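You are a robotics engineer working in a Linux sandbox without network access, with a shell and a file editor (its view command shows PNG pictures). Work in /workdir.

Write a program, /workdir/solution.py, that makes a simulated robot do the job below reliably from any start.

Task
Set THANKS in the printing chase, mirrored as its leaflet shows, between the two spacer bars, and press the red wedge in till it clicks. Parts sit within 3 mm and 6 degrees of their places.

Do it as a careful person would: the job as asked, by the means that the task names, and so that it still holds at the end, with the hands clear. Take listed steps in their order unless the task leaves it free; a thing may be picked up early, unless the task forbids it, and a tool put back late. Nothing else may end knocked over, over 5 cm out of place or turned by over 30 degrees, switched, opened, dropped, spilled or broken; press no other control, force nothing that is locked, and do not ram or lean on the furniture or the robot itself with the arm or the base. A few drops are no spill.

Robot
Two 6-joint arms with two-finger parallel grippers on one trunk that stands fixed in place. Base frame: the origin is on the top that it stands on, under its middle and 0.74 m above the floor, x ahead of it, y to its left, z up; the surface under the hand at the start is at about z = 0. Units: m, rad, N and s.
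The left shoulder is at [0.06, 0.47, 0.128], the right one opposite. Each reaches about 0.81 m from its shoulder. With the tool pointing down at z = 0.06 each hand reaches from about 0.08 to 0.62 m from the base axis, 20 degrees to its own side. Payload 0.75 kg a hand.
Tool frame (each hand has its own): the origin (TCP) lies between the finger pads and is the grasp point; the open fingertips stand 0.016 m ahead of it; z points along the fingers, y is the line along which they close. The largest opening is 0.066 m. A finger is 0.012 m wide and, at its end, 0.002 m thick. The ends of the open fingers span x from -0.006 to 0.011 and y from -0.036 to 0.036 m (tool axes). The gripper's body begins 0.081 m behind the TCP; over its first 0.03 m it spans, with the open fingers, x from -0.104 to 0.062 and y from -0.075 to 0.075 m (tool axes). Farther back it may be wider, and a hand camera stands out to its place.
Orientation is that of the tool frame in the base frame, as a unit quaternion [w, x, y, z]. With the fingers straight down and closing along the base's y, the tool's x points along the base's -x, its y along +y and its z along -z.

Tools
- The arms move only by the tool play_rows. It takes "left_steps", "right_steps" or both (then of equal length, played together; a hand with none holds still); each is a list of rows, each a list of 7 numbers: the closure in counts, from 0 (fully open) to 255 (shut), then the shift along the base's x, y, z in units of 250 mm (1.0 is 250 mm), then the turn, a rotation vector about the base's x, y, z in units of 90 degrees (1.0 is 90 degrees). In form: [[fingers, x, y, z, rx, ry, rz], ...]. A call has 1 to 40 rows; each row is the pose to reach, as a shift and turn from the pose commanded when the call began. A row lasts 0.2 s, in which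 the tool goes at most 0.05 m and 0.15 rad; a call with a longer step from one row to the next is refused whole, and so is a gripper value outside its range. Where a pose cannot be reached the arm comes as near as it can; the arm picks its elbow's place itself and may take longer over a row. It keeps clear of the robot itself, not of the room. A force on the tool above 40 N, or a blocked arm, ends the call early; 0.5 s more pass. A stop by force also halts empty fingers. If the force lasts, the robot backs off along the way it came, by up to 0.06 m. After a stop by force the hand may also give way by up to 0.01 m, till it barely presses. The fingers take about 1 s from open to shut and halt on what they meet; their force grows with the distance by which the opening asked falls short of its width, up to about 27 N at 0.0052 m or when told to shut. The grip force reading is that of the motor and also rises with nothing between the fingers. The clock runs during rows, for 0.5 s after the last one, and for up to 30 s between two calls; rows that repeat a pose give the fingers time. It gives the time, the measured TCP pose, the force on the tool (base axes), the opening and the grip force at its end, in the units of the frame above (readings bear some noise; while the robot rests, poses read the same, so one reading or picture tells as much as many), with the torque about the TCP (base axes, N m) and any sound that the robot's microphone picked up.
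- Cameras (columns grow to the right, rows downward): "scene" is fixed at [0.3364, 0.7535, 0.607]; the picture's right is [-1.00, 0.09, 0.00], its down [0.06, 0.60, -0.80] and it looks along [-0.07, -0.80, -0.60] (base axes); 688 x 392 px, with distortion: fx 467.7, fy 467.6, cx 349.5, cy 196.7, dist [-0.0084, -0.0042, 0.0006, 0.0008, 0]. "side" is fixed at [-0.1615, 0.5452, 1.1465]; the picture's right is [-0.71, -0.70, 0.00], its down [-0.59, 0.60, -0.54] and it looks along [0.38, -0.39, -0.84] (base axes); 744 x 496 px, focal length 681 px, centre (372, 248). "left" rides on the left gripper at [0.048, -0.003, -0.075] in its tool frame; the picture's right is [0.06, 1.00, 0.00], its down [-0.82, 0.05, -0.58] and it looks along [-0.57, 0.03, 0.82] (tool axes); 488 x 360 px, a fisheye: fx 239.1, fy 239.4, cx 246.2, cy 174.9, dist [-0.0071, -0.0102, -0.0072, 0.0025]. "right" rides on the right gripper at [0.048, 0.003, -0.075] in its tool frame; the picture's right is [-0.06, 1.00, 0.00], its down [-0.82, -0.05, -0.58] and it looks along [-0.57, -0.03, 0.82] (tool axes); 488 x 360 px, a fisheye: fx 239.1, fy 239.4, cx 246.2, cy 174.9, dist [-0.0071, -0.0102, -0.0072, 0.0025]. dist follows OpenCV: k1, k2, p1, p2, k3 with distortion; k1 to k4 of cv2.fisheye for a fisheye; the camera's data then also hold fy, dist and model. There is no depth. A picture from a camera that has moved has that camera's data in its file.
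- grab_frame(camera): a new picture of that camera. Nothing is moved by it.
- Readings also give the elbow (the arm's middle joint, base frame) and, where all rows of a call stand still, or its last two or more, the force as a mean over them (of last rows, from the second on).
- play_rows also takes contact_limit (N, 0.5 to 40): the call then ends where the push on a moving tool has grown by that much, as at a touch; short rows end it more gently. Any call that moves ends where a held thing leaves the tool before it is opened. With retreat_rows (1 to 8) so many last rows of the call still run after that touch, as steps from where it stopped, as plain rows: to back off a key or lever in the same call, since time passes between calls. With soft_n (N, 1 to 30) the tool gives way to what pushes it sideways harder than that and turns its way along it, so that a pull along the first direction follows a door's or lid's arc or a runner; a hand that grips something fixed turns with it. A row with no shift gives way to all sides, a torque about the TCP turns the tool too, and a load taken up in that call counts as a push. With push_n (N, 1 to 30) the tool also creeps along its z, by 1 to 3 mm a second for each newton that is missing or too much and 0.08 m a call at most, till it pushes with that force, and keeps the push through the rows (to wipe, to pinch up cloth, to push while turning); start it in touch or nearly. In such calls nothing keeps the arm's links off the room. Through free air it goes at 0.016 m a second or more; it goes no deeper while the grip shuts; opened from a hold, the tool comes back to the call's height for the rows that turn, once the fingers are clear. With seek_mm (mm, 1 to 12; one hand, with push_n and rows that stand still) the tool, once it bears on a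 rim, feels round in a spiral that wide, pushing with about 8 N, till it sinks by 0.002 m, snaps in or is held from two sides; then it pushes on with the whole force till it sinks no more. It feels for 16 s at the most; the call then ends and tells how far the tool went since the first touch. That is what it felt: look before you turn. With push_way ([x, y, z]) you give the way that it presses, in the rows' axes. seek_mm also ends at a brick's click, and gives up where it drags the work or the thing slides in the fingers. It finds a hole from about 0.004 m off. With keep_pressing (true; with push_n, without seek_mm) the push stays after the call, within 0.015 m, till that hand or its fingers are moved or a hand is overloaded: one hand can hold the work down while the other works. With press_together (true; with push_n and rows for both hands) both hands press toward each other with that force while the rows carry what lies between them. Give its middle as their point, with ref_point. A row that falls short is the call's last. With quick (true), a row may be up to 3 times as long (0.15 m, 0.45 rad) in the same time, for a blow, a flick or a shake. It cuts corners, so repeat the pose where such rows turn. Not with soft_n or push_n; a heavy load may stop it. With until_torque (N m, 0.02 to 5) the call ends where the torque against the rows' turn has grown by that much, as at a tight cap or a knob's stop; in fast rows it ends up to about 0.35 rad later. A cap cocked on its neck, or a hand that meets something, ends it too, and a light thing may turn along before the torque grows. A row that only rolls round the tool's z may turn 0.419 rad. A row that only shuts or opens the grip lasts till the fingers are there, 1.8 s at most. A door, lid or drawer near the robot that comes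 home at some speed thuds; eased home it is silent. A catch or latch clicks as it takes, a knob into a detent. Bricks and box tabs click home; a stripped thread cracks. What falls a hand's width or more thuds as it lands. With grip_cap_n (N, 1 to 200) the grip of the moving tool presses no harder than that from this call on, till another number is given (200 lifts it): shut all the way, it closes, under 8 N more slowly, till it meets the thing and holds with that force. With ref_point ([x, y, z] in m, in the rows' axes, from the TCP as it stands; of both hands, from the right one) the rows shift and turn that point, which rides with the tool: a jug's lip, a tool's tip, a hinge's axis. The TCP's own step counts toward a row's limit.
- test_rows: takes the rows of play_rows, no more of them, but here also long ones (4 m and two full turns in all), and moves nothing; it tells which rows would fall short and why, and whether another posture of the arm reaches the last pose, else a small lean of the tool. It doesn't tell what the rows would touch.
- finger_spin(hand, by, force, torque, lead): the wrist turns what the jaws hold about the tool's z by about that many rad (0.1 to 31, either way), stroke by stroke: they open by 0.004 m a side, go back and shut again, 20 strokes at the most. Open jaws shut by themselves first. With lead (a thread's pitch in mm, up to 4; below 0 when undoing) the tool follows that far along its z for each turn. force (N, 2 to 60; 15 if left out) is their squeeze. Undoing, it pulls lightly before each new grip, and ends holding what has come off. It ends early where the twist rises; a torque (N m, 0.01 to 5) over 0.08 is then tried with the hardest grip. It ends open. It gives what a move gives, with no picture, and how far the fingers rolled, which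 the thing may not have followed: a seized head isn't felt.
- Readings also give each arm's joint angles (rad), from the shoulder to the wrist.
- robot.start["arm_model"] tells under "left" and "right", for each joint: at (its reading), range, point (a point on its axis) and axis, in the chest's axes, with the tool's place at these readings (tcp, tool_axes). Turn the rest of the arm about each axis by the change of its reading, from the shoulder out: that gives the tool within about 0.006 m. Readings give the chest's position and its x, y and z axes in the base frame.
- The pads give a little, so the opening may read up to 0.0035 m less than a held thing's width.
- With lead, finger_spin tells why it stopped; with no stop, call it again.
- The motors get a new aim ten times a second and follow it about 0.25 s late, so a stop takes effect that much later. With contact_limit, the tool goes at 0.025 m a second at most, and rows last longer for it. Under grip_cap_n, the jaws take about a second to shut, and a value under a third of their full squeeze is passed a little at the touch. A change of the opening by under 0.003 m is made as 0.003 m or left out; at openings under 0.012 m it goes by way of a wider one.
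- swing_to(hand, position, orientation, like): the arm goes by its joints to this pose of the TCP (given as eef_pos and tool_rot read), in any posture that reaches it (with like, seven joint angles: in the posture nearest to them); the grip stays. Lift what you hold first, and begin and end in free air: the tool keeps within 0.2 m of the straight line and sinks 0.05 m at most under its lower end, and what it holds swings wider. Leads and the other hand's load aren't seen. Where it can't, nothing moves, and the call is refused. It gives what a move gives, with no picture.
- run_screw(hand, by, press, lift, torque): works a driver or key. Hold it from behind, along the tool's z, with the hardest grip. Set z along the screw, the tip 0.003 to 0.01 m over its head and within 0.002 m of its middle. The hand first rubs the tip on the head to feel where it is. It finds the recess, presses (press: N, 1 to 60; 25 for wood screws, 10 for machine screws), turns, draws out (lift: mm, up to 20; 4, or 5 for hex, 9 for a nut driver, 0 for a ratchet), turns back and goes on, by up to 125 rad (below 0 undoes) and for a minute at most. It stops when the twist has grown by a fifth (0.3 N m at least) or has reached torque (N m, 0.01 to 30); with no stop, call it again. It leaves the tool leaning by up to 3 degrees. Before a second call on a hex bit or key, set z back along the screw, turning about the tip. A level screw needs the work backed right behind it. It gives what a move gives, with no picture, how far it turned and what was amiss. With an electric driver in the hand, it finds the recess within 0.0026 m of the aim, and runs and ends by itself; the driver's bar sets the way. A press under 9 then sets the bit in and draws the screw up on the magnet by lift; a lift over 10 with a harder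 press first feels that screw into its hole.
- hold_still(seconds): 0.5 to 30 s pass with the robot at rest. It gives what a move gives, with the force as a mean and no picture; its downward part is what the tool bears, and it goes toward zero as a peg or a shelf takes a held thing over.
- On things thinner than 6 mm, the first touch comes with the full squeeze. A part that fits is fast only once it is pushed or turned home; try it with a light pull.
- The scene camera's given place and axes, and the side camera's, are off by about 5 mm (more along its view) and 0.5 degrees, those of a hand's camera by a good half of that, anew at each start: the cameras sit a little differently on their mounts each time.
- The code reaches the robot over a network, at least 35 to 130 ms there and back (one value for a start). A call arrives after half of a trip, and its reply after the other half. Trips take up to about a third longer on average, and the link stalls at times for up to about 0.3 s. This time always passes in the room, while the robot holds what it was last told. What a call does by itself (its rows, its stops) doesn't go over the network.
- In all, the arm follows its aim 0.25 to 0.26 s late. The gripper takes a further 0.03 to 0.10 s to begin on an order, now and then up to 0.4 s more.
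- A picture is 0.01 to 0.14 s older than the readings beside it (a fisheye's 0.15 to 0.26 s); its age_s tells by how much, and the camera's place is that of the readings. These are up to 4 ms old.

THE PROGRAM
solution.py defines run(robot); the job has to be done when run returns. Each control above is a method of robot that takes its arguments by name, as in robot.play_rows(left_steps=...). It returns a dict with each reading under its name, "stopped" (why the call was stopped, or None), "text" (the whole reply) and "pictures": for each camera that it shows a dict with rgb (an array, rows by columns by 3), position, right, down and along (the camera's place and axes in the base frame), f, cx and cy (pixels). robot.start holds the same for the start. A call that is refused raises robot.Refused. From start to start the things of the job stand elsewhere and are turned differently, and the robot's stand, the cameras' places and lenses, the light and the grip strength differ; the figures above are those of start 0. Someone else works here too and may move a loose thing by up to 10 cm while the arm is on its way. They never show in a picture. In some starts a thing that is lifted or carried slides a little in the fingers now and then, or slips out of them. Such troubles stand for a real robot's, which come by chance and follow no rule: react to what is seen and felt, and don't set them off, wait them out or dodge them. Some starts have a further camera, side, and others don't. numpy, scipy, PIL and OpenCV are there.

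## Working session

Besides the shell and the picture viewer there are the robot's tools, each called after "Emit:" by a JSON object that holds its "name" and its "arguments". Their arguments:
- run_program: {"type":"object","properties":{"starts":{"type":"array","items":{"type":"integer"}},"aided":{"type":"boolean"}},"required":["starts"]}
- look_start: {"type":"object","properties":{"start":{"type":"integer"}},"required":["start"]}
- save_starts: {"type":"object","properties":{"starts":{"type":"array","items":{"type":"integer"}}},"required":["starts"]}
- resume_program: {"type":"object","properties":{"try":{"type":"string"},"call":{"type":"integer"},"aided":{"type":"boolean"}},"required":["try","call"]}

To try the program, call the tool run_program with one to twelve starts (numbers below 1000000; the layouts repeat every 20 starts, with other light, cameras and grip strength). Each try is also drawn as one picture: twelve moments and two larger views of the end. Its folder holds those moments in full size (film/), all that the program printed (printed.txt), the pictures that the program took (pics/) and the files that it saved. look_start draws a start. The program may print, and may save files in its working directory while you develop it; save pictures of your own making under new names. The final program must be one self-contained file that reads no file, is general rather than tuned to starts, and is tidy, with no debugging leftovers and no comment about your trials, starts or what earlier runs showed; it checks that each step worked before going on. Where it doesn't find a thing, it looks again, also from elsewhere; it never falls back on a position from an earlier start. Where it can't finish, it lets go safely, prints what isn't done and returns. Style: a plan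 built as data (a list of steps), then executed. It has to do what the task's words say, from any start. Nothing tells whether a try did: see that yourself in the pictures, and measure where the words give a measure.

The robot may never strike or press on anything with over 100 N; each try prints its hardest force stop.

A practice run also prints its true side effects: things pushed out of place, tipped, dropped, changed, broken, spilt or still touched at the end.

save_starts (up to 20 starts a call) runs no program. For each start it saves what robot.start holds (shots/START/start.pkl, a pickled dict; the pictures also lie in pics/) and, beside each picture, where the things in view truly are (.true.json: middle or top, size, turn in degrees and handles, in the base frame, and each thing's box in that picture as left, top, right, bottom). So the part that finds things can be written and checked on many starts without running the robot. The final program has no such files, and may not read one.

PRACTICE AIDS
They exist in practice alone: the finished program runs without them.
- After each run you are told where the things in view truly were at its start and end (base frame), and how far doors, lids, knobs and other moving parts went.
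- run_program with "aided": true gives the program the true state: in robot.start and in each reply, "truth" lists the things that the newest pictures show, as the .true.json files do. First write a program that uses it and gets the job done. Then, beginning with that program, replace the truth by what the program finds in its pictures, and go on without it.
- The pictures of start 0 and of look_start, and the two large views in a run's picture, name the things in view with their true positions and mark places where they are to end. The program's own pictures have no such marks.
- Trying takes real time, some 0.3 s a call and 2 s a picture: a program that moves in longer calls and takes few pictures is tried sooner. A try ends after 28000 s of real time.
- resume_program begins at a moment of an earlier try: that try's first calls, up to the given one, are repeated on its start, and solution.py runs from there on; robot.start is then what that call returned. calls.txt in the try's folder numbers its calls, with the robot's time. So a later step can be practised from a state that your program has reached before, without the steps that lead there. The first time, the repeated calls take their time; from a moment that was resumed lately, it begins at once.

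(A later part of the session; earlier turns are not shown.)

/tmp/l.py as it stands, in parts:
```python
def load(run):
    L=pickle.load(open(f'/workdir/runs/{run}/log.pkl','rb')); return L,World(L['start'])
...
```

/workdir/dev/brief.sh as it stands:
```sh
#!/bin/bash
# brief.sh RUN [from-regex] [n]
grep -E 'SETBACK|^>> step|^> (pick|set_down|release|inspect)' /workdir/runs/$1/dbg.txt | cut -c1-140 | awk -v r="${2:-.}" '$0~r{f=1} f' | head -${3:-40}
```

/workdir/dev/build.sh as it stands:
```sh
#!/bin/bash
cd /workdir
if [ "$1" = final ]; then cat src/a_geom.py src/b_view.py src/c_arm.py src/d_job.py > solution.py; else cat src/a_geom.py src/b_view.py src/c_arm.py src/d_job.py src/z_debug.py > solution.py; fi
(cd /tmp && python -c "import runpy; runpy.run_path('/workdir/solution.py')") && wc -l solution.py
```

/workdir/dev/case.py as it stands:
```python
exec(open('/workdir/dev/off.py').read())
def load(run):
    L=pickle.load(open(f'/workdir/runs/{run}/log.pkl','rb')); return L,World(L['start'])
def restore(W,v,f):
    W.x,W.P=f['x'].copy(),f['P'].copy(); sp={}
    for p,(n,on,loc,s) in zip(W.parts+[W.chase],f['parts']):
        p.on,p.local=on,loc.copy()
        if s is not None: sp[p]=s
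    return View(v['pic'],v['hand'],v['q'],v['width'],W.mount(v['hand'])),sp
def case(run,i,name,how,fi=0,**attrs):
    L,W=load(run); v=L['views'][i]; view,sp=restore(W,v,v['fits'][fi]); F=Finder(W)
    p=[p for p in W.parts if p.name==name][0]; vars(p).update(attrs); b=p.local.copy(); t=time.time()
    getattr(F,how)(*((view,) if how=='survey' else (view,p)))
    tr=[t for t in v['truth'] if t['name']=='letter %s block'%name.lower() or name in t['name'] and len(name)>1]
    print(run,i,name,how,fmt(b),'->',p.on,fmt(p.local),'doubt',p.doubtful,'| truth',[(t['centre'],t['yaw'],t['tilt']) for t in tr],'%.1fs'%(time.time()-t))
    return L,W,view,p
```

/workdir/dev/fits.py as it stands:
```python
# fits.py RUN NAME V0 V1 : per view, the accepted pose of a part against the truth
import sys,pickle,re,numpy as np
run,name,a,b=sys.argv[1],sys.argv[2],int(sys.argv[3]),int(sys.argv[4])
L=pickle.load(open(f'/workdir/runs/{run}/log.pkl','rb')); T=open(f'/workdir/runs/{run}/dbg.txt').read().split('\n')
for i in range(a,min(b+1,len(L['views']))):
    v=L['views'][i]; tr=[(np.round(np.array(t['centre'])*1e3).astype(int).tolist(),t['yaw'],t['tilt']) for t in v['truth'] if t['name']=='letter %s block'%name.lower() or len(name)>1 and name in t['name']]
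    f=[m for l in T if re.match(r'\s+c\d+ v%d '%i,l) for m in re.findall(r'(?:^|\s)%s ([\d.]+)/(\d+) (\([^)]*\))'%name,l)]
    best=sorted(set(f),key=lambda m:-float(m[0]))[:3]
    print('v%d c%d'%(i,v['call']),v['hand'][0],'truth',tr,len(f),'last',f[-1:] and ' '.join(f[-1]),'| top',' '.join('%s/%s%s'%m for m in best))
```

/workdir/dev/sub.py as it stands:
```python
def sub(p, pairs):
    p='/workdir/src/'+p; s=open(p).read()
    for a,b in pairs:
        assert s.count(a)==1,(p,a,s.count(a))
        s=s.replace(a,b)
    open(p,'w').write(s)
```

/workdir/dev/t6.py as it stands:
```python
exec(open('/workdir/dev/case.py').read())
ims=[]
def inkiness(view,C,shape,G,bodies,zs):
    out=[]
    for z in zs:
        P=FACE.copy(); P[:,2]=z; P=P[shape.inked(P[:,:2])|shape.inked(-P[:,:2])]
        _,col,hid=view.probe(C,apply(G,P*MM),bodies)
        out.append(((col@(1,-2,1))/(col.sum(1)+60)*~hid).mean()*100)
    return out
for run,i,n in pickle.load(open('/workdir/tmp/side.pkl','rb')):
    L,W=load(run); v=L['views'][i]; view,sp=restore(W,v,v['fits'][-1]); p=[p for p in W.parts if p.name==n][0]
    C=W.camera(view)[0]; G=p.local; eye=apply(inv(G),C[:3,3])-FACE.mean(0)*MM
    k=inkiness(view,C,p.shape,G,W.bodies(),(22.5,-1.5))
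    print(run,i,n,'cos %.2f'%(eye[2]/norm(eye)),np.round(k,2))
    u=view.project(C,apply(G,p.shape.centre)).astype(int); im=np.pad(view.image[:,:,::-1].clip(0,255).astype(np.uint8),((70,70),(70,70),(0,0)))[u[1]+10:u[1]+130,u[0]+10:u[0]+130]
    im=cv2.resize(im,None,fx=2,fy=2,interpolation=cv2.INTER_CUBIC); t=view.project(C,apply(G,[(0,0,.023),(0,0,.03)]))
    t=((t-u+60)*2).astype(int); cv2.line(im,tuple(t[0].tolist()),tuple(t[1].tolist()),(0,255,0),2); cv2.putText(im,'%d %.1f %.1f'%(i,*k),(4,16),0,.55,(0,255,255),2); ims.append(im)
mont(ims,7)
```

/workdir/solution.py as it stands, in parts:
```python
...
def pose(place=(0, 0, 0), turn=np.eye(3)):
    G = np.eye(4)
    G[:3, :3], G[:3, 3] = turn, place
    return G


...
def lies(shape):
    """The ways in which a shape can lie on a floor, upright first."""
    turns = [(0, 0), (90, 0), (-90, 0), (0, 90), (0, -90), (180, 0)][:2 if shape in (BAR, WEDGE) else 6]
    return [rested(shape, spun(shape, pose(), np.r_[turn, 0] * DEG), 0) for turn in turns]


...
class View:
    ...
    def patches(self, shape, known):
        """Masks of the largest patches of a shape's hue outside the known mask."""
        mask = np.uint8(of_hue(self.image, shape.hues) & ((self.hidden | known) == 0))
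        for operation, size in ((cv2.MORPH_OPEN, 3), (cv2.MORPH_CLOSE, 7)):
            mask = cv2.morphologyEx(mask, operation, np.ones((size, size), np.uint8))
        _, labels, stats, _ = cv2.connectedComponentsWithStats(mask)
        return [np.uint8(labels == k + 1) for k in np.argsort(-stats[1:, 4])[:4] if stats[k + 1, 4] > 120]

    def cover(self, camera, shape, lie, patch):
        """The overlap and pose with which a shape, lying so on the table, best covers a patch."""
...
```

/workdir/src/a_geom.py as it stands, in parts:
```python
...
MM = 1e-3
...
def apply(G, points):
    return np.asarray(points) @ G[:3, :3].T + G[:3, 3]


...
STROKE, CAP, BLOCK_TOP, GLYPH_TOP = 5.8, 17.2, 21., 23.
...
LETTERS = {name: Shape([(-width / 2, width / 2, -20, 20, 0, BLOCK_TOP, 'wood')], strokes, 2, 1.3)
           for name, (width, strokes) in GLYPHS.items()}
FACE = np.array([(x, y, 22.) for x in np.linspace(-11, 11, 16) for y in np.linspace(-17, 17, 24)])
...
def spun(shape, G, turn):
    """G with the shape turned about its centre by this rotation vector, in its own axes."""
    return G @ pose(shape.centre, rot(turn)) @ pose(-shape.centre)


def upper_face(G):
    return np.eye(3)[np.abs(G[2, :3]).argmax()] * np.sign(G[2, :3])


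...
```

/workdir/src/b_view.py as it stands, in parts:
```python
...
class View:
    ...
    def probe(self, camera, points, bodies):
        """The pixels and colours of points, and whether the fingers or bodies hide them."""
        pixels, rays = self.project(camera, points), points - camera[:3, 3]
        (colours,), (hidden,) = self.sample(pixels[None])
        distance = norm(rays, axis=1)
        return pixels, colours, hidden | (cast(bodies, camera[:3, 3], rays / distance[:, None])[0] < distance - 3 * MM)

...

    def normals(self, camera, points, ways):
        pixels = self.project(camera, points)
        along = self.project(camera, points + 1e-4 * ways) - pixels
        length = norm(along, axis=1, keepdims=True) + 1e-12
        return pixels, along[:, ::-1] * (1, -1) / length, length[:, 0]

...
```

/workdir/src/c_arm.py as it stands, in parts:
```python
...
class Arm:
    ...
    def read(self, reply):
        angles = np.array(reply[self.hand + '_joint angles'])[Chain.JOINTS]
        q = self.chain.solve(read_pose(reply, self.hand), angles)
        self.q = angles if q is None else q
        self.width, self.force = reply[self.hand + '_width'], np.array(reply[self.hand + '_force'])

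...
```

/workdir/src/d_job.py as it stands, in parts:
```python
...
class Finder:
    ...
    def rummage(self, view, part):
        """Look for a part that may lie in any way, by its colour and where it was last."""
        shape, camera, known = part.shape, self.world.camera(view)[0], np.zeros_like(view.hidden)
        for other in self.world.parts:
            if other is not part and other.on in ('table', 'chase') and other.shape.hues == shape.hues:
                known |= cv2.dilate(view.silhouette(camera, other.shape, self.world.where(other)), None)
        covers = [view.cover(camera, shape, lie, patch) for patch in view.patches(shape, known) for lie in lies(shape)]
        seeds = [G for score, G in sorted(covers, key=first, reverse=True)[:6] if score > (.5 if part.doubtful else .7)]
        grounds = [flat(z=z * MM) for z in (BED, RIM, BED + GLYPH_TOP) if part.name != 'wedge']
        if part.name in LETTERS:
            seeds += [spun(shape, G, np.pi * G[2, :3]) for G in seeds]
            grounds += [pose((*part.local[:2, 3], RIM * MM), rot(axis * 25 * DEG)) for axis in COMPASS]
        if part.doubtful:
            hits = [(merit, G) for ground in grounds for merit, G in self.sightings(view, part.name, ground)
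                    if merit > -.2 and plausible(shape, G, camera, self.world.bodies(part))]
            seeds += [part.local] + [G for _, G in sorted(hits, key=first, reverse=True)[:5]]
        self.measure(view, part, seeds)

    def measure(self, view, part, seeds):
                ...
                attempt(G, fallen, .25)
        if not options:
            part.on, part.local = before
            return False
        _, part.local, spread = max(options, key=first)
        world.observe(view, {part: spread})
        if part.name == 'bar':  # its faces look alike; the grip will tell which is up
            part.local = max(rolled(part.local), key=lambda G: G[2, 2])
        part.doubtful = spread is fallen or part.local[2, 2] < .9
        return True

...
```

View /workdir/tmp/a.png

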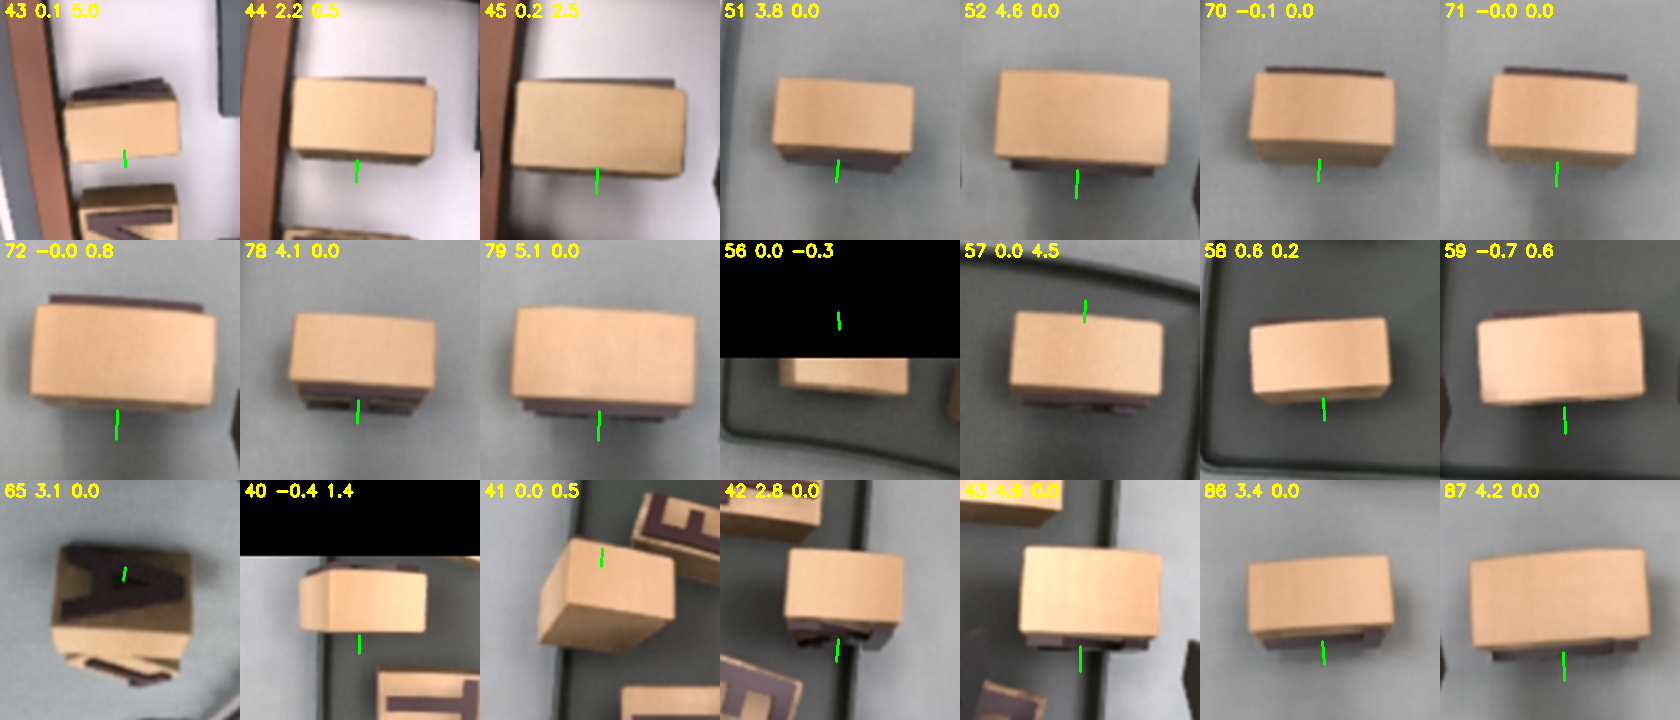

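```bash
cd /workdir && python - <<'EOF'
s=open('dev/t6.py').read()
a=s.index('        P=FACE'); b=s.index('    return out')
s=s[:a]+'''        P=FACE*MM*((shape.high[0]/MM-2.5)/11,1,1); P[:,2]=z*MM
        _,col,hid=view.probe(C,apply(G,P),[])
        out.append((np.maximum(0,(col@(1,-2,1))/(col.sum(1)+30)-.05)*~hid).mean()*1000)
'''+s[b:]
open('dev/t6.py','w').write(s)
EOF
python dev/t6.py
```

```text
028_start1 43 A cos -0.35 [0.   9.07]
028_start1 44 A cos 0.06 [0.   0.04]
028_start1 45 A cos -0.19 [0. 0.]
028_start1 51 A cos 0.18 [3.84 0.  ]
028_start1 52 A cos 0.03 [7.05 0.  ]
028_start8 70 H cos 0.24 [0.   0.09]
028_start8 71 H cos 0.16 [0.   0.75]
028_start8 72 H cos 0.07 [0.   2.43]
028_start8 78 H cos 0.23 [5.44 0.  ]
028_start8 79 H cos 0.08 [9.39 0.  ]
032_start14 56 A cos -0.19 [0. 0.]
032_start14 57 A cos -0.32 [0.   8.12]
032_start14 58 A cos 0.13 [0.   0.45]
032_start14 59 A cos 0.01 [0.   1.23]
032_start14 65 A cos 0.87 [6.93 5.87]
032_start18 40 K cos -0.03 [0.  1.2]
032_start18 41 K cos -0.45 [0. 0.]
032_start18 42 K cos 0.21 [4.96 0.  ]
032_start18 43 K cos 0.07 [10.37  0.  ]
032_start19 86 T cos 0.21 [1.3 0. ]
032_start19 87 T cos 0.07 [1.87 0.  ]
```

```bash
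cd /workdir && cat > /tmp/e.py <<'EOF'
exec(open('/workdir/dev/sub.py').read())
sub('b_view.py',[('''    def normals(self, camera, points, ways):
''','''    def faces_about(self, camera, shape, G):
        """Whether more of the ink's purple shows at a block's back than at its face."""
        ink = []
        for z in (GLYPH_TOP - .5, -1.5):
            points = np.c_[FACE[:, :2] * ((shape.high[0] / MM - 2.5) / 11, 1), np.full(len(FACE), z)]
            _, colours, hidden = self.probe(camera, apply(G, points * MM), [])
            ink.append((np.maximum(0, colours @ (1, -2, 1) / (colours.sum(1) + 30) - .05) * ~hidden).mean())
        return ink[1] > ink[0] + 3e-4

    def normals(self, camera, points, ways):
''')])
sub('d_job.py',[('''        part.doubtful = spread is fallen or''','''        if part.name in LETTERS and abs(part.local[2, 2]) < .5 and view.faces_about(camera, part.shape, part.local):
            part.local = spun(part.shape, part.local, np.pi * upper_face(part.local))
        part.doubtful = spread is fallen or''')])
EOF
python /tmp/e.py; dev/brief.sh 032_start0 . 90
```

```text
>> step 0 calibrate the left arm call 0
>> step 1 look over the type call 18
>> step 2 calibrate the right arm call 27
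>> step 3 look over the spacers call 45
>> step 4 set the far bar call 54
> pick ('bar', '(433.9 -172.7 2.4 y6.9 t0.1)', 'right', '(-32.4 0.0 25.5 y180.0 t0.0)', 0.026, 0.2)
> release (37.5 -0.1 14.3 y90.1 t0.2)
>> step 5 set S call 88
> pick ('S', '(347.0 292.5 4.9 y-100.9 t0.0)', 'left', '(3.6 0.0 29.5 y180.0 t0.0)', 0.052, 0.4)
!! SETBACK-INJECT drop S
!! SETBACK S slipped out of the left hand
>> step 5 set S call 105
> pick ('S', '(348.2 293.8 4.2 y-100.5 t0.1)', 'left', '(3.6 0.0 29.5 y180.0 t0.0)', 0.052, 0.4)
> release (10.1 73.4 15.1 y-89.8 t0.3)
>> step 6 set K call 131
> pick ('K', '(279.5 326.8 4.2 y161.3 t0.1)', 'left', '(-3.6 0.0 29.5 y0.0 t0.0)', 0.052, 0.1)
!! SETBACK-INJECT drop K
!! SETBACK K slipped out of the left hand
>> step 6 set K call 146
> pick ('K', '(301.5 232.6 7.9 y-154.3 t0.1)', 'left', '(0.0 3.6 29.5 y-90.0 t0.0)', 0.044, 6.1)
> set_down 
> release (-121.6 -10.5 0.9 y-90.4 t0.5)
> pick ('K', '(220.7 -1.1 3.0 y-90.0 t0.0)', 'left', '(3.6 0.0 29.5 y180.0 t0.0)', 0.052, 0.1)
> release (9.6 45.6 15.9 y-90.2 t0.1)
>> step 7 set N call 201
> pick ('N', '(412.7 261.3 4.4 y-91.3 t0.0)', 'left', '(3.6 0.0 29.5 y180.0 t0.0)', 0.052, 0.3)
> release (11.7 14.1 15.8 y-90.2 t0.1)
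>> step 8 set A call 228
> pick ('A', '(412.9 322.0 4.6 y-87.8 t0.1)', 'left', '(3.6 0.0 29.5 y180.0 t0.0)', 0.052, 0.3)
> release (9.1 -14.7 16.9 y-90.3 t0.2)
>> step 9 set H call 256
> pick ('H', '(413.6 204.2 5.2 y-14.6 t0.0)', 'left', '(3.6 0.0 29.5 y180.0 t0.0)', 0.052, 5.1)
> set_down 
> release (-120.7 -10.4 2.7 y-90.3 t0.5)
> pick ('H', '(221.1 -0.2 3.0 y-90.0 t0.0)', 'right', '(-3.6 0.0 29.5 y0.0 t0.0)', 0.052, 0.1)
> release (10.7 -42.3 16.4 y-89.9 t0.2)
>> step 10 set T call 303
> pick ('T', '(269.8 199.0 5.9 y-87.2 t0.0)', 'left', '(3.6 0.0 29.5 y180.0 t0.0)', 0.052, 5.2)
> set_down 
> release (-122.2 -11.2 1.0 y-90.5 t0.3)
> pick ('T', '(220.0 -1.0 3.0 y-90.1 t0.0)', 'right', '(-3.6 0.0 29.5 y0.0 t0.0)', 0.052, 0.1)
> release (8.9 -70.8 15.9 y-89.8 t0.6)
>> step 11 set the near bar call 362
> pick ('bar', '(439.3 -219.2 3.0 y7.0 t0.1)', 'right', '(-32.4 0.0 25.5 y180.0 t0.0)', 0.026, 0.2)
!! SETBACK-INJECT drop bar
!! SETBACK bar slipped out of the right hand
>> step 11 set the near bar call 377
> pick ('bar', '(296.2 -48.4 16.3 y83.0 t0.1)', 'right', '(-32.4 0.0 25.5 y180.0 t0.0)', 0.026, 0.1)
!! SETBACK-INJECT drop bar
!! SETBACK bar did not go in
>> step 11 set the near bar call 415
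> set_down 
> release (-123.9 -9.7 4.1 y89.5 t2.6)
> pick ('bar', '(218.8 0.2 3.0 y89.9 t0.0)', 'right', '(-32.4 0.0 25.5 y180.0 t0.0)', 0.026, 0.1)
> release (-21.6 -1.4 15.8 y90.0 t0.8)
>> step 12 check the loose forme call 459
> inspect 
>> step 13 press the wedge in call 467
> pick ('wedge', '(445.0 -257.7 12.8 y7.4 t90.0)', 'right', '(0.0 13.9 41.2 y90.0 t60.0)', 0.056, 11.3)
!! SETBACK wedge is not where it was
>> step 12 check the loose forme call 474
> inspect 
>> step 13 press the wedge in call 478
> pick ('wedge', '(445.5 -261.9 3.8 y7.1 t0.3)', 'right', '(-3.6 0.0 44.0 y0.0 t0.0)', 0.026, 2.8)
> release (-34.3 4.8 10.1 y-90.1 t2.5)
>> step 14 check the locked forme call 515
> inspect 
```

```bash
cd /workdir && dev/brief.sh 032_start19 'step 9' 50
```

```text
>> step 9 set H call 300
> pick ('H', '(339.8 159.4 5.1 y-86.9 t0.1)', 'left', '(3.6 0.0 29.5 y180.0 t0.0)', 0.052, 5.2)
> set_down 
> release (-120.8 91.6 0.6 y-89.8 t0.2)
> pick ('H', '(219.5 -0.0 3.0 y-89.6 t0.0)', 'right', '(-3.6 0.0 29.5 y0.0 t0.0)', 0.052, 0.1)
> release (8.6 -43.6 13.5 y-90.0 t0.8)
>> step 10 set T call 349
> pick ('T', '(268.7 98.3 5.7 y-87.4 t0.1)', 'left', '(3.6 0.0 29.5 y180.0 t0.0)', 0.052, 5.1)
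> set_down 
!! SETBACK-INJECT drop T
!! SETBACK T slipped out of the left hand
>> step 10 set T call 369
> pick ('T', '(268.4 140.1 8.9 y75.6 t17.1)', 'left', '(-3.6 0.0 29.5 y0.0 t0.0)', 0.052, 5.5)
!! SETBACK T is not where it was
>> step 10 set T call 379
> pick ('T', '(283.0 340.1 27.1 y-86.2 t81.3)', 'left', '(0.0 23.7 28.4 y90.0 t60.0)', 0.037, 11.1)
!! SETBACK T was missed
>> step 10 set T call 418
> pick ('T', '(275.2 352.2 23.9 y9.4 t0.1)', 'left', '(13.4 0.0 -5.6 y180.0 t30.0)', 0.052, 36.6)
> set_down 
> release (-119.6 103.2 19.2 y-90.8 t74.7)
> pick ('T', '(221.2 11.6 15.4 y-90.6 t90.0)', 'right', '(18.0 0.0 25.0 y0.0 t60.0)', 0.052, 8.2)
> set_down 
> release (-120.6 84.7 4.5 y-90.4 t25.8)
> pick ('T', '(220.6 -2.0 3.0 y-90.4 t0.0)', 'right', '(-3.6 0.0 29.5 y0.0 t0.0)', 0.052, 5.1)
!! SETBACK T is not where it was
>> step 10 set T call 474
> pick ('T', '(221.6 -8.1 0.6 y89.9 t0.2)', 'right', '(3.6 0.0 29.5 y180.0 t0.0)', 0.052, 0.1)
> release (8.8 -73.3 12.9 y-89.9 t0.7)
>> step 11 set the near bar call 506
> pick ('bar', '(343.3 -329.8 4.1 y-2.4 t0.0)', 'right', '(-32.4 0.0 25.5 y180.0 t0.0)', 0.026, 0.2)
> release (-24.4 -1.4 14.2 y90.2 t0.4)
>> step 12 check the loose forme call 539
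> inspect 
>> step 13 press the wedge in call 542
> pick ('wedge', '(341.2 -378.1 3.0 y-1.9 t0.0)', 'right', '(3.6 0.0 44.0 y180.0 t0.0)', 0.026, 0.1)
> release (-35.1 3.4 10.8 y90.9 t1.6)
>> step 14 check the locked forme call 576
> inspect 
```

```bash
cd /workdir && cat > dev/tr.py <<'EOF'
import sys,pickle
L=pickle.load(open(f'/workdir/runs/{sys.argv[1]}/log.pkl','rb')); n=sys.argv[2]; last=None
for i,v in enumerate(L['views']):
    tr=[(t['centre'],t['yaw'],t['tilt']) for t in v['truth'] or [] if t['name']=='letter %s block'%n.lower() or n in t['name'] and len(n)>1]
    if tr and tr!=last: print(i,v['call'],tr); last=tr
EOF
python dev/tr.py 032_start19 T; python dev/fits.py 032_start19 T 76 86 | cut -c1-200 | tail -40
```

```text
0 4 [([0.269, 0.099, 0.016], -88.0, 0)]
70 367 [([0.218, 0.002, 0.057], -90.0, 0)]
71 374 [([0.249, 0.335, 0.163], -91.0, 0)]
72 379 [([0.275, 0.351, 0.012], -168.0, 180)]
82 422 [([0.275, 0.354, 0.012], -171.0, 180)]
85 440 [([0.218, 0.003, 0.059], 91.0, 106)]
86 453 [([0.22, 0.007, 0.013], 114.0, 90)]
88 464 [([0.22, -0.001, 0.063], 89.0, 16)]
89 474 [([0.22, -0.006, 0.012], 90.0, 0)]
92 492 [([0.346, -0.171, 0.059], -90.0, 0)]
93 494 [([0.344, -0.167, 0.034], -91.0, 0)]
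94 500 [([0.347, -0.161, 0.025], -90.0, 1)]
95 506 [([0.348, -0.162, 0.024], -89.0, 0)]
101 539 [([0.348, -0.162, 0.024], -90.0, 0)]
107 571 [([0.351, -0.162, 0.024], -90.0, 0)]
v76 c391 l truth [([275, 351, 12], -168.0, 180)] 12 last 0.00 55 (268.9 158.9 2.4 y-93.7 t0.0) | top 0.59/97(271.9 146.7 4.5 y81.9 t36.3) 0.56/54(270.6 157.2 15.3 y-97.8 t23.9) 0.56/94(268.4 153.1 3.6
v77 c394 l truth [([275, 351, 12], -168.0, 180)] 27 last 0.60 112 (338.4 -71.9 12.5 y1.4 t0.0) | top 0.60/73(266.3 144.6 2.9 y86.8 t19.0) 0.60/112(338.4 -71.9 12.5 y1.4 t0.0) 0.56/25(338.9 99.6 3.3 y-
v78 c397 l truth [([275, 351, 12], -168.0, 180)] 6 last 0.25 88 (347.1 -157.0 11.3 y-178.6 t0.0) | top 0.56/34(364.0 -24.9 11.6 y-172.8 t0.0) 0.48/93(-23.2 67.0 45.8 y172.7 t8.5) 0.44/43(376.5 -13.9 1
v79 c401 l truth [([275, 351, 12], -168.0, 180)] 33 last 0.74 42 (283.0 340.1 27.1 y-86.2 t81.3) | top 1.00/31(263.8 349.0 14.6 y-135.8 t80.2) 1.00/31(263.7 349.0 14.6 y44.3 t80.1) 1.00/33(284.9 349.0
v80 c406 l truth [([275, 351, 12], -168.0, 180)] 3 last 0.73 84 (283.3 348.1 19.1 y-77.0 t81.5) | top 0.73/84(283.3 348.1 19.1 y-77.0 t81.5) 0.72/85(283.5 347.6 19.3 y-77.3 t81.5) 0.39/142(278.4 347.0
v81 c410 l truth [([275, 351, 12], -168.0, 180)] 3 last 0.69 96 (284.6 345.5 18.0 y-78.9 t83.5) | top 0.69/96(284.5 345.8 18.1 y-78.7 t83.5) 0.69/96(284.6 345.5 18.0 y-78.9 t83.5) 0.39/142(280.9 346.6
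v82 c422 l truth [([275, 354, 12], -171.0, 180)] 37 last 1.00 64 (275.2 352.2 23.9 y9.4 t0.1) | top 1.00/64(275.2 352.2 23.9 y9.4 t0.0) 1.00/64(275.2 352.2 23.9 y-170.6 t0.0) 1.00/64(275.2 352.2 23.9 
v83 c427 l truth [([275, 354, 12], -171.0, 180)] 3 last 1.00 96 (275.4 351.5 24.3 y9.4 t0.2) | top 1.00/96(275.4 351.5 24.3 y9.4 t0.2) 1.00/95(275.5 351.5 24.3 y9.3 t0.1) 1.00/102(275.6 351.4 24.2 y9.
v84 c432 l truth [([275, 354, 12], -171.0, 180)] 3 last 1.00 64 (275.4 351.8 24.2 y9.4 t0.1) | top 1.00/64(275.4 351.7 24.6 y9.3 t3.3) 1.00/64(275.4 351.8 24.2 y9.4 t0.0) 1.00/64(275.4 351.8 24.2 y9.4
v85 c440 l truth [([218, 3, 59], 91.0, 106)] 5 last 1.00 47 (9.1 0.0 8.9 y180.0 t29.8) | top 1.00/47(9.1 0.1 8.9 y180.0 t29.8) 1.00/47(9.1 0.0 8.9 y180.0 t29.8)
v86 c453 r truth [([220, 7, 13], 114.0, 90)] 3 last 0.78 150 (221.0 20.5 13.5 y90.2 t89.8) | top 0.78/150(221.0 20.5 13.5 y90.2 t89.8) 0.77/150(221.0 20.5 13.9 y90.2 t89.9) 0.75/150(221.1 19.7 12.5 y1
```

```bash
cd /workdir && grep -n "wedge" runs/032_start0/dbg.txt | cut -c1-170 | head -30
```

```text
26:   c21 v7 wedge 0.57/69 (437.0 -265.9 9.8 y5.5 t90.0)
27:   c21 v7 wedge 0.56/68 (439.0 -276.0 2.5 y175.5 t0.0)
31:   c24 v8 wedge 1.00/50 (440.4 -278.3 10.4 y9.8 t90.0)
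32:   c24 v8 wedge 0.95/44 (440.9 -278.2 1.6 y-176.8 t0.0)
36:   c27 v9 wedge 0.71/75 (440.2 -273.1 2.7 y23.6 t0.0)
37:   c27 v9 wedge 0.62/106 (439.4 -294.8 13.6 y156.9 t90.0)
65:   c51 v18 wedge 0.93/29 (445.1 -267.8 2.6 y7.8 t0.0)
66:   c51 v18 wedge 0.93/42 (444.8 -257.6 12.9 y7.7 t90.0)
67:   c51 v18 wedge 0.78/37 (445.0 -257.7 12.8 y7.4 t90.0)
833:>> step 13 press the wedge in call 467
834:> locate wedge
837:> pick ('wedge', '(445.0 -257.7 12.8 y7.4 t90.0)', 'right', '(0.0 13.9 41.2 y90.0 t60.0)', 0.056, 11.3)
841:   c474 v90 wedge 0.55/117 (443.7 -249.6 15.7 y7.4 t90.0)
842:   c474 v90 wedge 0.55/117 (443.8 -249.4 16.0 y7.3 t87.3)
844:   c474 v90 wedge 1.00/99 (445.5 -261.8 3.7 y7.1 t0.2)
845:   c474 v90 wedge 1.00/99 (445.4 -262.1 2.9 y7.1 t1.2)
846:   c474 v90 wedge 0.50/112 (446.5 -272.3 14.4 y-174.3 t90.0)
847:   c474 v90 wedge 0.85/105 (446.4 -269.8 22.2 y-172.7 t53.0)
848:   c474 v90 wedge 0.55/117 (443.7 -249.6 15.7 y7.4 t90.0)
849:   c474 v90 wedge 0.55/117 (443.8 -249.4 16.0 y7.3 t87.3)
850:   c474 v90 wedge 1.00/99 (445.5 -261.9 3.8 y7.1 t0.3)
851:!! SETBACK wedge is not where it was
858:>> step 13 press the wedge in call 478
859:> locate wedge
860:> pick ('wedge', '(445.5 -261.9 3.8 y7.1 t0.3)', 'right', '(-3.6 0.0 44.0 y0.0 t0.0)', 0.026, 2.8)
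864:   c483 v92 wedge 0.97/70 (446.1 -264.9 1.4 y6.9 t0.0)
865:   c483 v92 wedge 0.97/70 (445.9 -265.1 0.9 y6.9 t0.0)
868:   c486 v93 wedge 0.89/87 (445.3 -264.7 2.1 y7.0 t0.1)
869:   c486 v93 wedge 0.91/87 (445.3 -264.7 1.9 y7.0 t0.1)
875:   c492 mv r 6 (441.5 -265.4 86.5 y6.8 t0.3) err [-1.   -0.4  -2.36] [-0.04  0.15 -0.14] F [ 1.4  0.7 -3.9] w 12.9 HELD wedge d [-5 -2  1] tilt 0 est 0
```

```bash
cd /workdir && cat > /tmp/e.py <<'EOF'
exec(open('/workdir/dev/sub.py').read())
sub('d_job.py',[('''        covers = [view.cover(camera, shape, lie, patch) for patch in view.patches(shape, known) for lie in lies(shape)]
''','''        ways = lies(shape) if part.doubtful else [pose()]
        covers = [view.cover(camera, shape, lie, patch) for patch in view.patches(shape, known) for lie in ways]
''')])
EOF
python /tmp/e.py; dev/build.sh && printf "\n_REDO = 'N'\n" >> solution.py; awk 'length>120{print FILENAME": "FNR": "length}' src/[abcd]*.py
```

```text
1654 solution.py
src/d_job.py: 107: 124
src/d_job.py: 280: 122
```

Emit:
{"name": "run_program", "arguments": {"starts": [5,7], "aided": true}}

```text
start 5: the program ran to its end; ended at 816 s after 492 calls; force stops 0; side effects: none; picture: runs/033_start5/film.png
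truly, at the start (base frame, m): letter s block middle [0.326, 0.309, 0.016], turned -86.0 degrees; letter k block middle [0.255, 0.302, 0.016], turned -81.0 degrees; letter n block middle [0.403, 0.257, 0.016], turned -86.0 degrees; letter a block middle [0.396, 0.317, 0.016], turned -82.0 degrees; letter h block middle [0.333, 0.249, 0.016], turned -81.0 degrees; letter t block middle [0.209, 0.073, 0.012], turned 179.0 degrees; spacer bar middle [0.363, -0.19, 0.012], turned 2.0 degrees; spacer bar middle [0.365, -0.236, 0.012], turned 2.0 degrees; locking wedge middle [0.367, -0.284, 0.021], turned 2.0 degrees; printing chase middle [0.34, 0.01, 0.01], turned -90.0 degrees; spacer tray middle [0.365, -0.238, 0.006], turned -88.0 degrees; letter e block middle [0.262, 0.241, 0.016], turned -88.0 degrees; letter r block middle [0.339, 0.188, 0.016], turned -88.0 degrees; type tray middle [0.333, 0.249, 0.006], turned -84.0 degrees; type leaflet middle [0.605, -0.032, 0.133], turned -88.0 degrees; folded cream t-shirt middle [0.305, -0.455, 0.031], turned -89.0 degrees
truly, at the end (base frame, m): letter s block middle [0.346, 0.084, 0.024], turned -90.0 degrees; letter k block middle [0.342, 0.056, 0.024], turned -90.0 degrees; letter n block middle [0.216, 0.0, 0.012], turned -91.0 degrees; letter a block middle [0.35, -0.005, 0.024], turned -90.0 degrees; letter h block middle [0.349, -0.035, 0.024], turned -90.0 degrees; letter t block middle [0.348, -0.063, 0.024], turned -90.0 degrees; spacer bar middle [0.377, 0.01, 0.02], turned 90.0 degrees; spacer bar middle [0.315, 0.009, 0.02], turned 90.0 degrees; locking wedge middle [0.367, -0.284, 0.021], turned 2.0 degrees; letter e block middle [0.262, 0.241, 0.016], turned -88.0 degrees; folded cream t-shirt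 middle [0.305, -0.455, 0.031], turned -89.0 degrees; folded cream t-shirt middle [0.315, -0.451, 0.01], turned -91.0 degrees; type tray middle [0.333, 0.249, 0.006], turned -84.0 degrees; spacer tray middle [0.365, -0.238, 0.006], turned -88.0 degrees; letter r block middle [0.339, 0.188, 0.016], turned -88.0 degrees; printing chase middle [0.34, 0.01, 0.01], turned -90.0 degrees
check the loose forme: INJECT redo N
set N: a place is out of the left arm's reach
set N: a place is out of the left arm's reach
set N: a place is out of the left arm's reach
set N: a place is out of the left arm's reach
set N: a place is out of the left arm's reach
set N: a place is out of the left arm's reach
set N: a place is out of the left arm's reach
set N: a place is out of the left arm's reach
set N: a place is out of the left arm's reach
set N: a place is out of the left arm's reach
set N: a place is out of the left arm's reach
set N: a place is out of the left arm's reach
Not done: set N; check the loose forme; press the wedge in; check the locked forme

start 7: the program ran to its end; ended at 786 s after 487 calls; force stops 0; side effects: none; picture: runs/033_start7/film.png
truly, at the start (base frame, m): letter s block middle [0.34, 0.221, 0.016], turned -92.0 degrees; letter k block middle [0.276, 0.088, 0.016], turned -21.0 degrees; letter n block middle [0.427, 0.101, 0.016], turned 84.0 degrees; letter a block middle [0.401, 0.208, 0.016], turned 89.0 degrees; letter h block middle [0.34, 0.16, 0.016], turned -87.0 degrees; letter t block middle [0.192, -0.032, 0.012], turned -81.0 degrees; spacer bar middle [0.33, -0.263, 0.012], turned -5.0 degrees; spacer bar middle [0.326, -0.308, 0.012], turned -5.0 degrees; locking wedge middle [0.321, -0.356, 0.021], turned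 -5.0 degrees; letter r block middle [0.34, 0.099, 0.016], turned -94.0 degrees; letter e block middle [0.269, 0.16, 0.016], turned -94.0 degrees; type tray middle [0.34, 0.16, 0.006], turned -90.0 degrees; spacer tray middle [0.325, -0.31, 0.006], turned -95.0 degrees; printing chase middle [0.34, -0.09, 0.01], turned -90.0 degrees; type leaflet middle [0.58, -0.063, 0.133], turned -90.0 degrees; folded cream t-shirt middle [0.305, -0.555, 0.031], turned -89.0 degrees
truly, at the end (base frame, m): letter s block middle [0.351, -0.016, 0.024], turned -90.0 degrees; letter k block middle [0.351, -0.044, 0.024], turned -90.0 degrees; letter n block middle [0.351, -0.075, 0.024], turned 90.0 degrees; letter a block middle [0.351, -0.105, 0.024], turned -90.0 degrees; letter h block middle [0.351, -0.135, 0.024], turned -90.0 degrees; letter t block middle [0.351, -0.163, 0.024], turned -90.0 degrees; spacer bar middle [0.378, -0.09, 0.02], turned 90.0 degrees; spacer bar middle [0.324, -0.09, 0.02], turned 90.0 degrees; locking wedge middle [0.306, -0.09, 0.029], turned 90.0 degrees; spacer tray middle [0.325, -0.31, 0.006], turned -95.0 degrees; letter e block middle [0.269, 0.16, 0.016], turned -94.0 degrees; type tray middle [0.34, 0.16, 0.006], turned -90.0 degrees; folded cream t-shirt middle [0.305, -0.555, 0.031], turned -89.0 degrees; folded cream t-shirt middle [0.315, -0.551, 0.01], turned -91.0 degrees; letter r block middle [0.34, 0.099, 0.016], turned -94.0 degrees; printing chase middle [0.34, -0.09, 0.01], turned -90.0 degrees
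check the loose forme: INJECT redo N
Done.
```

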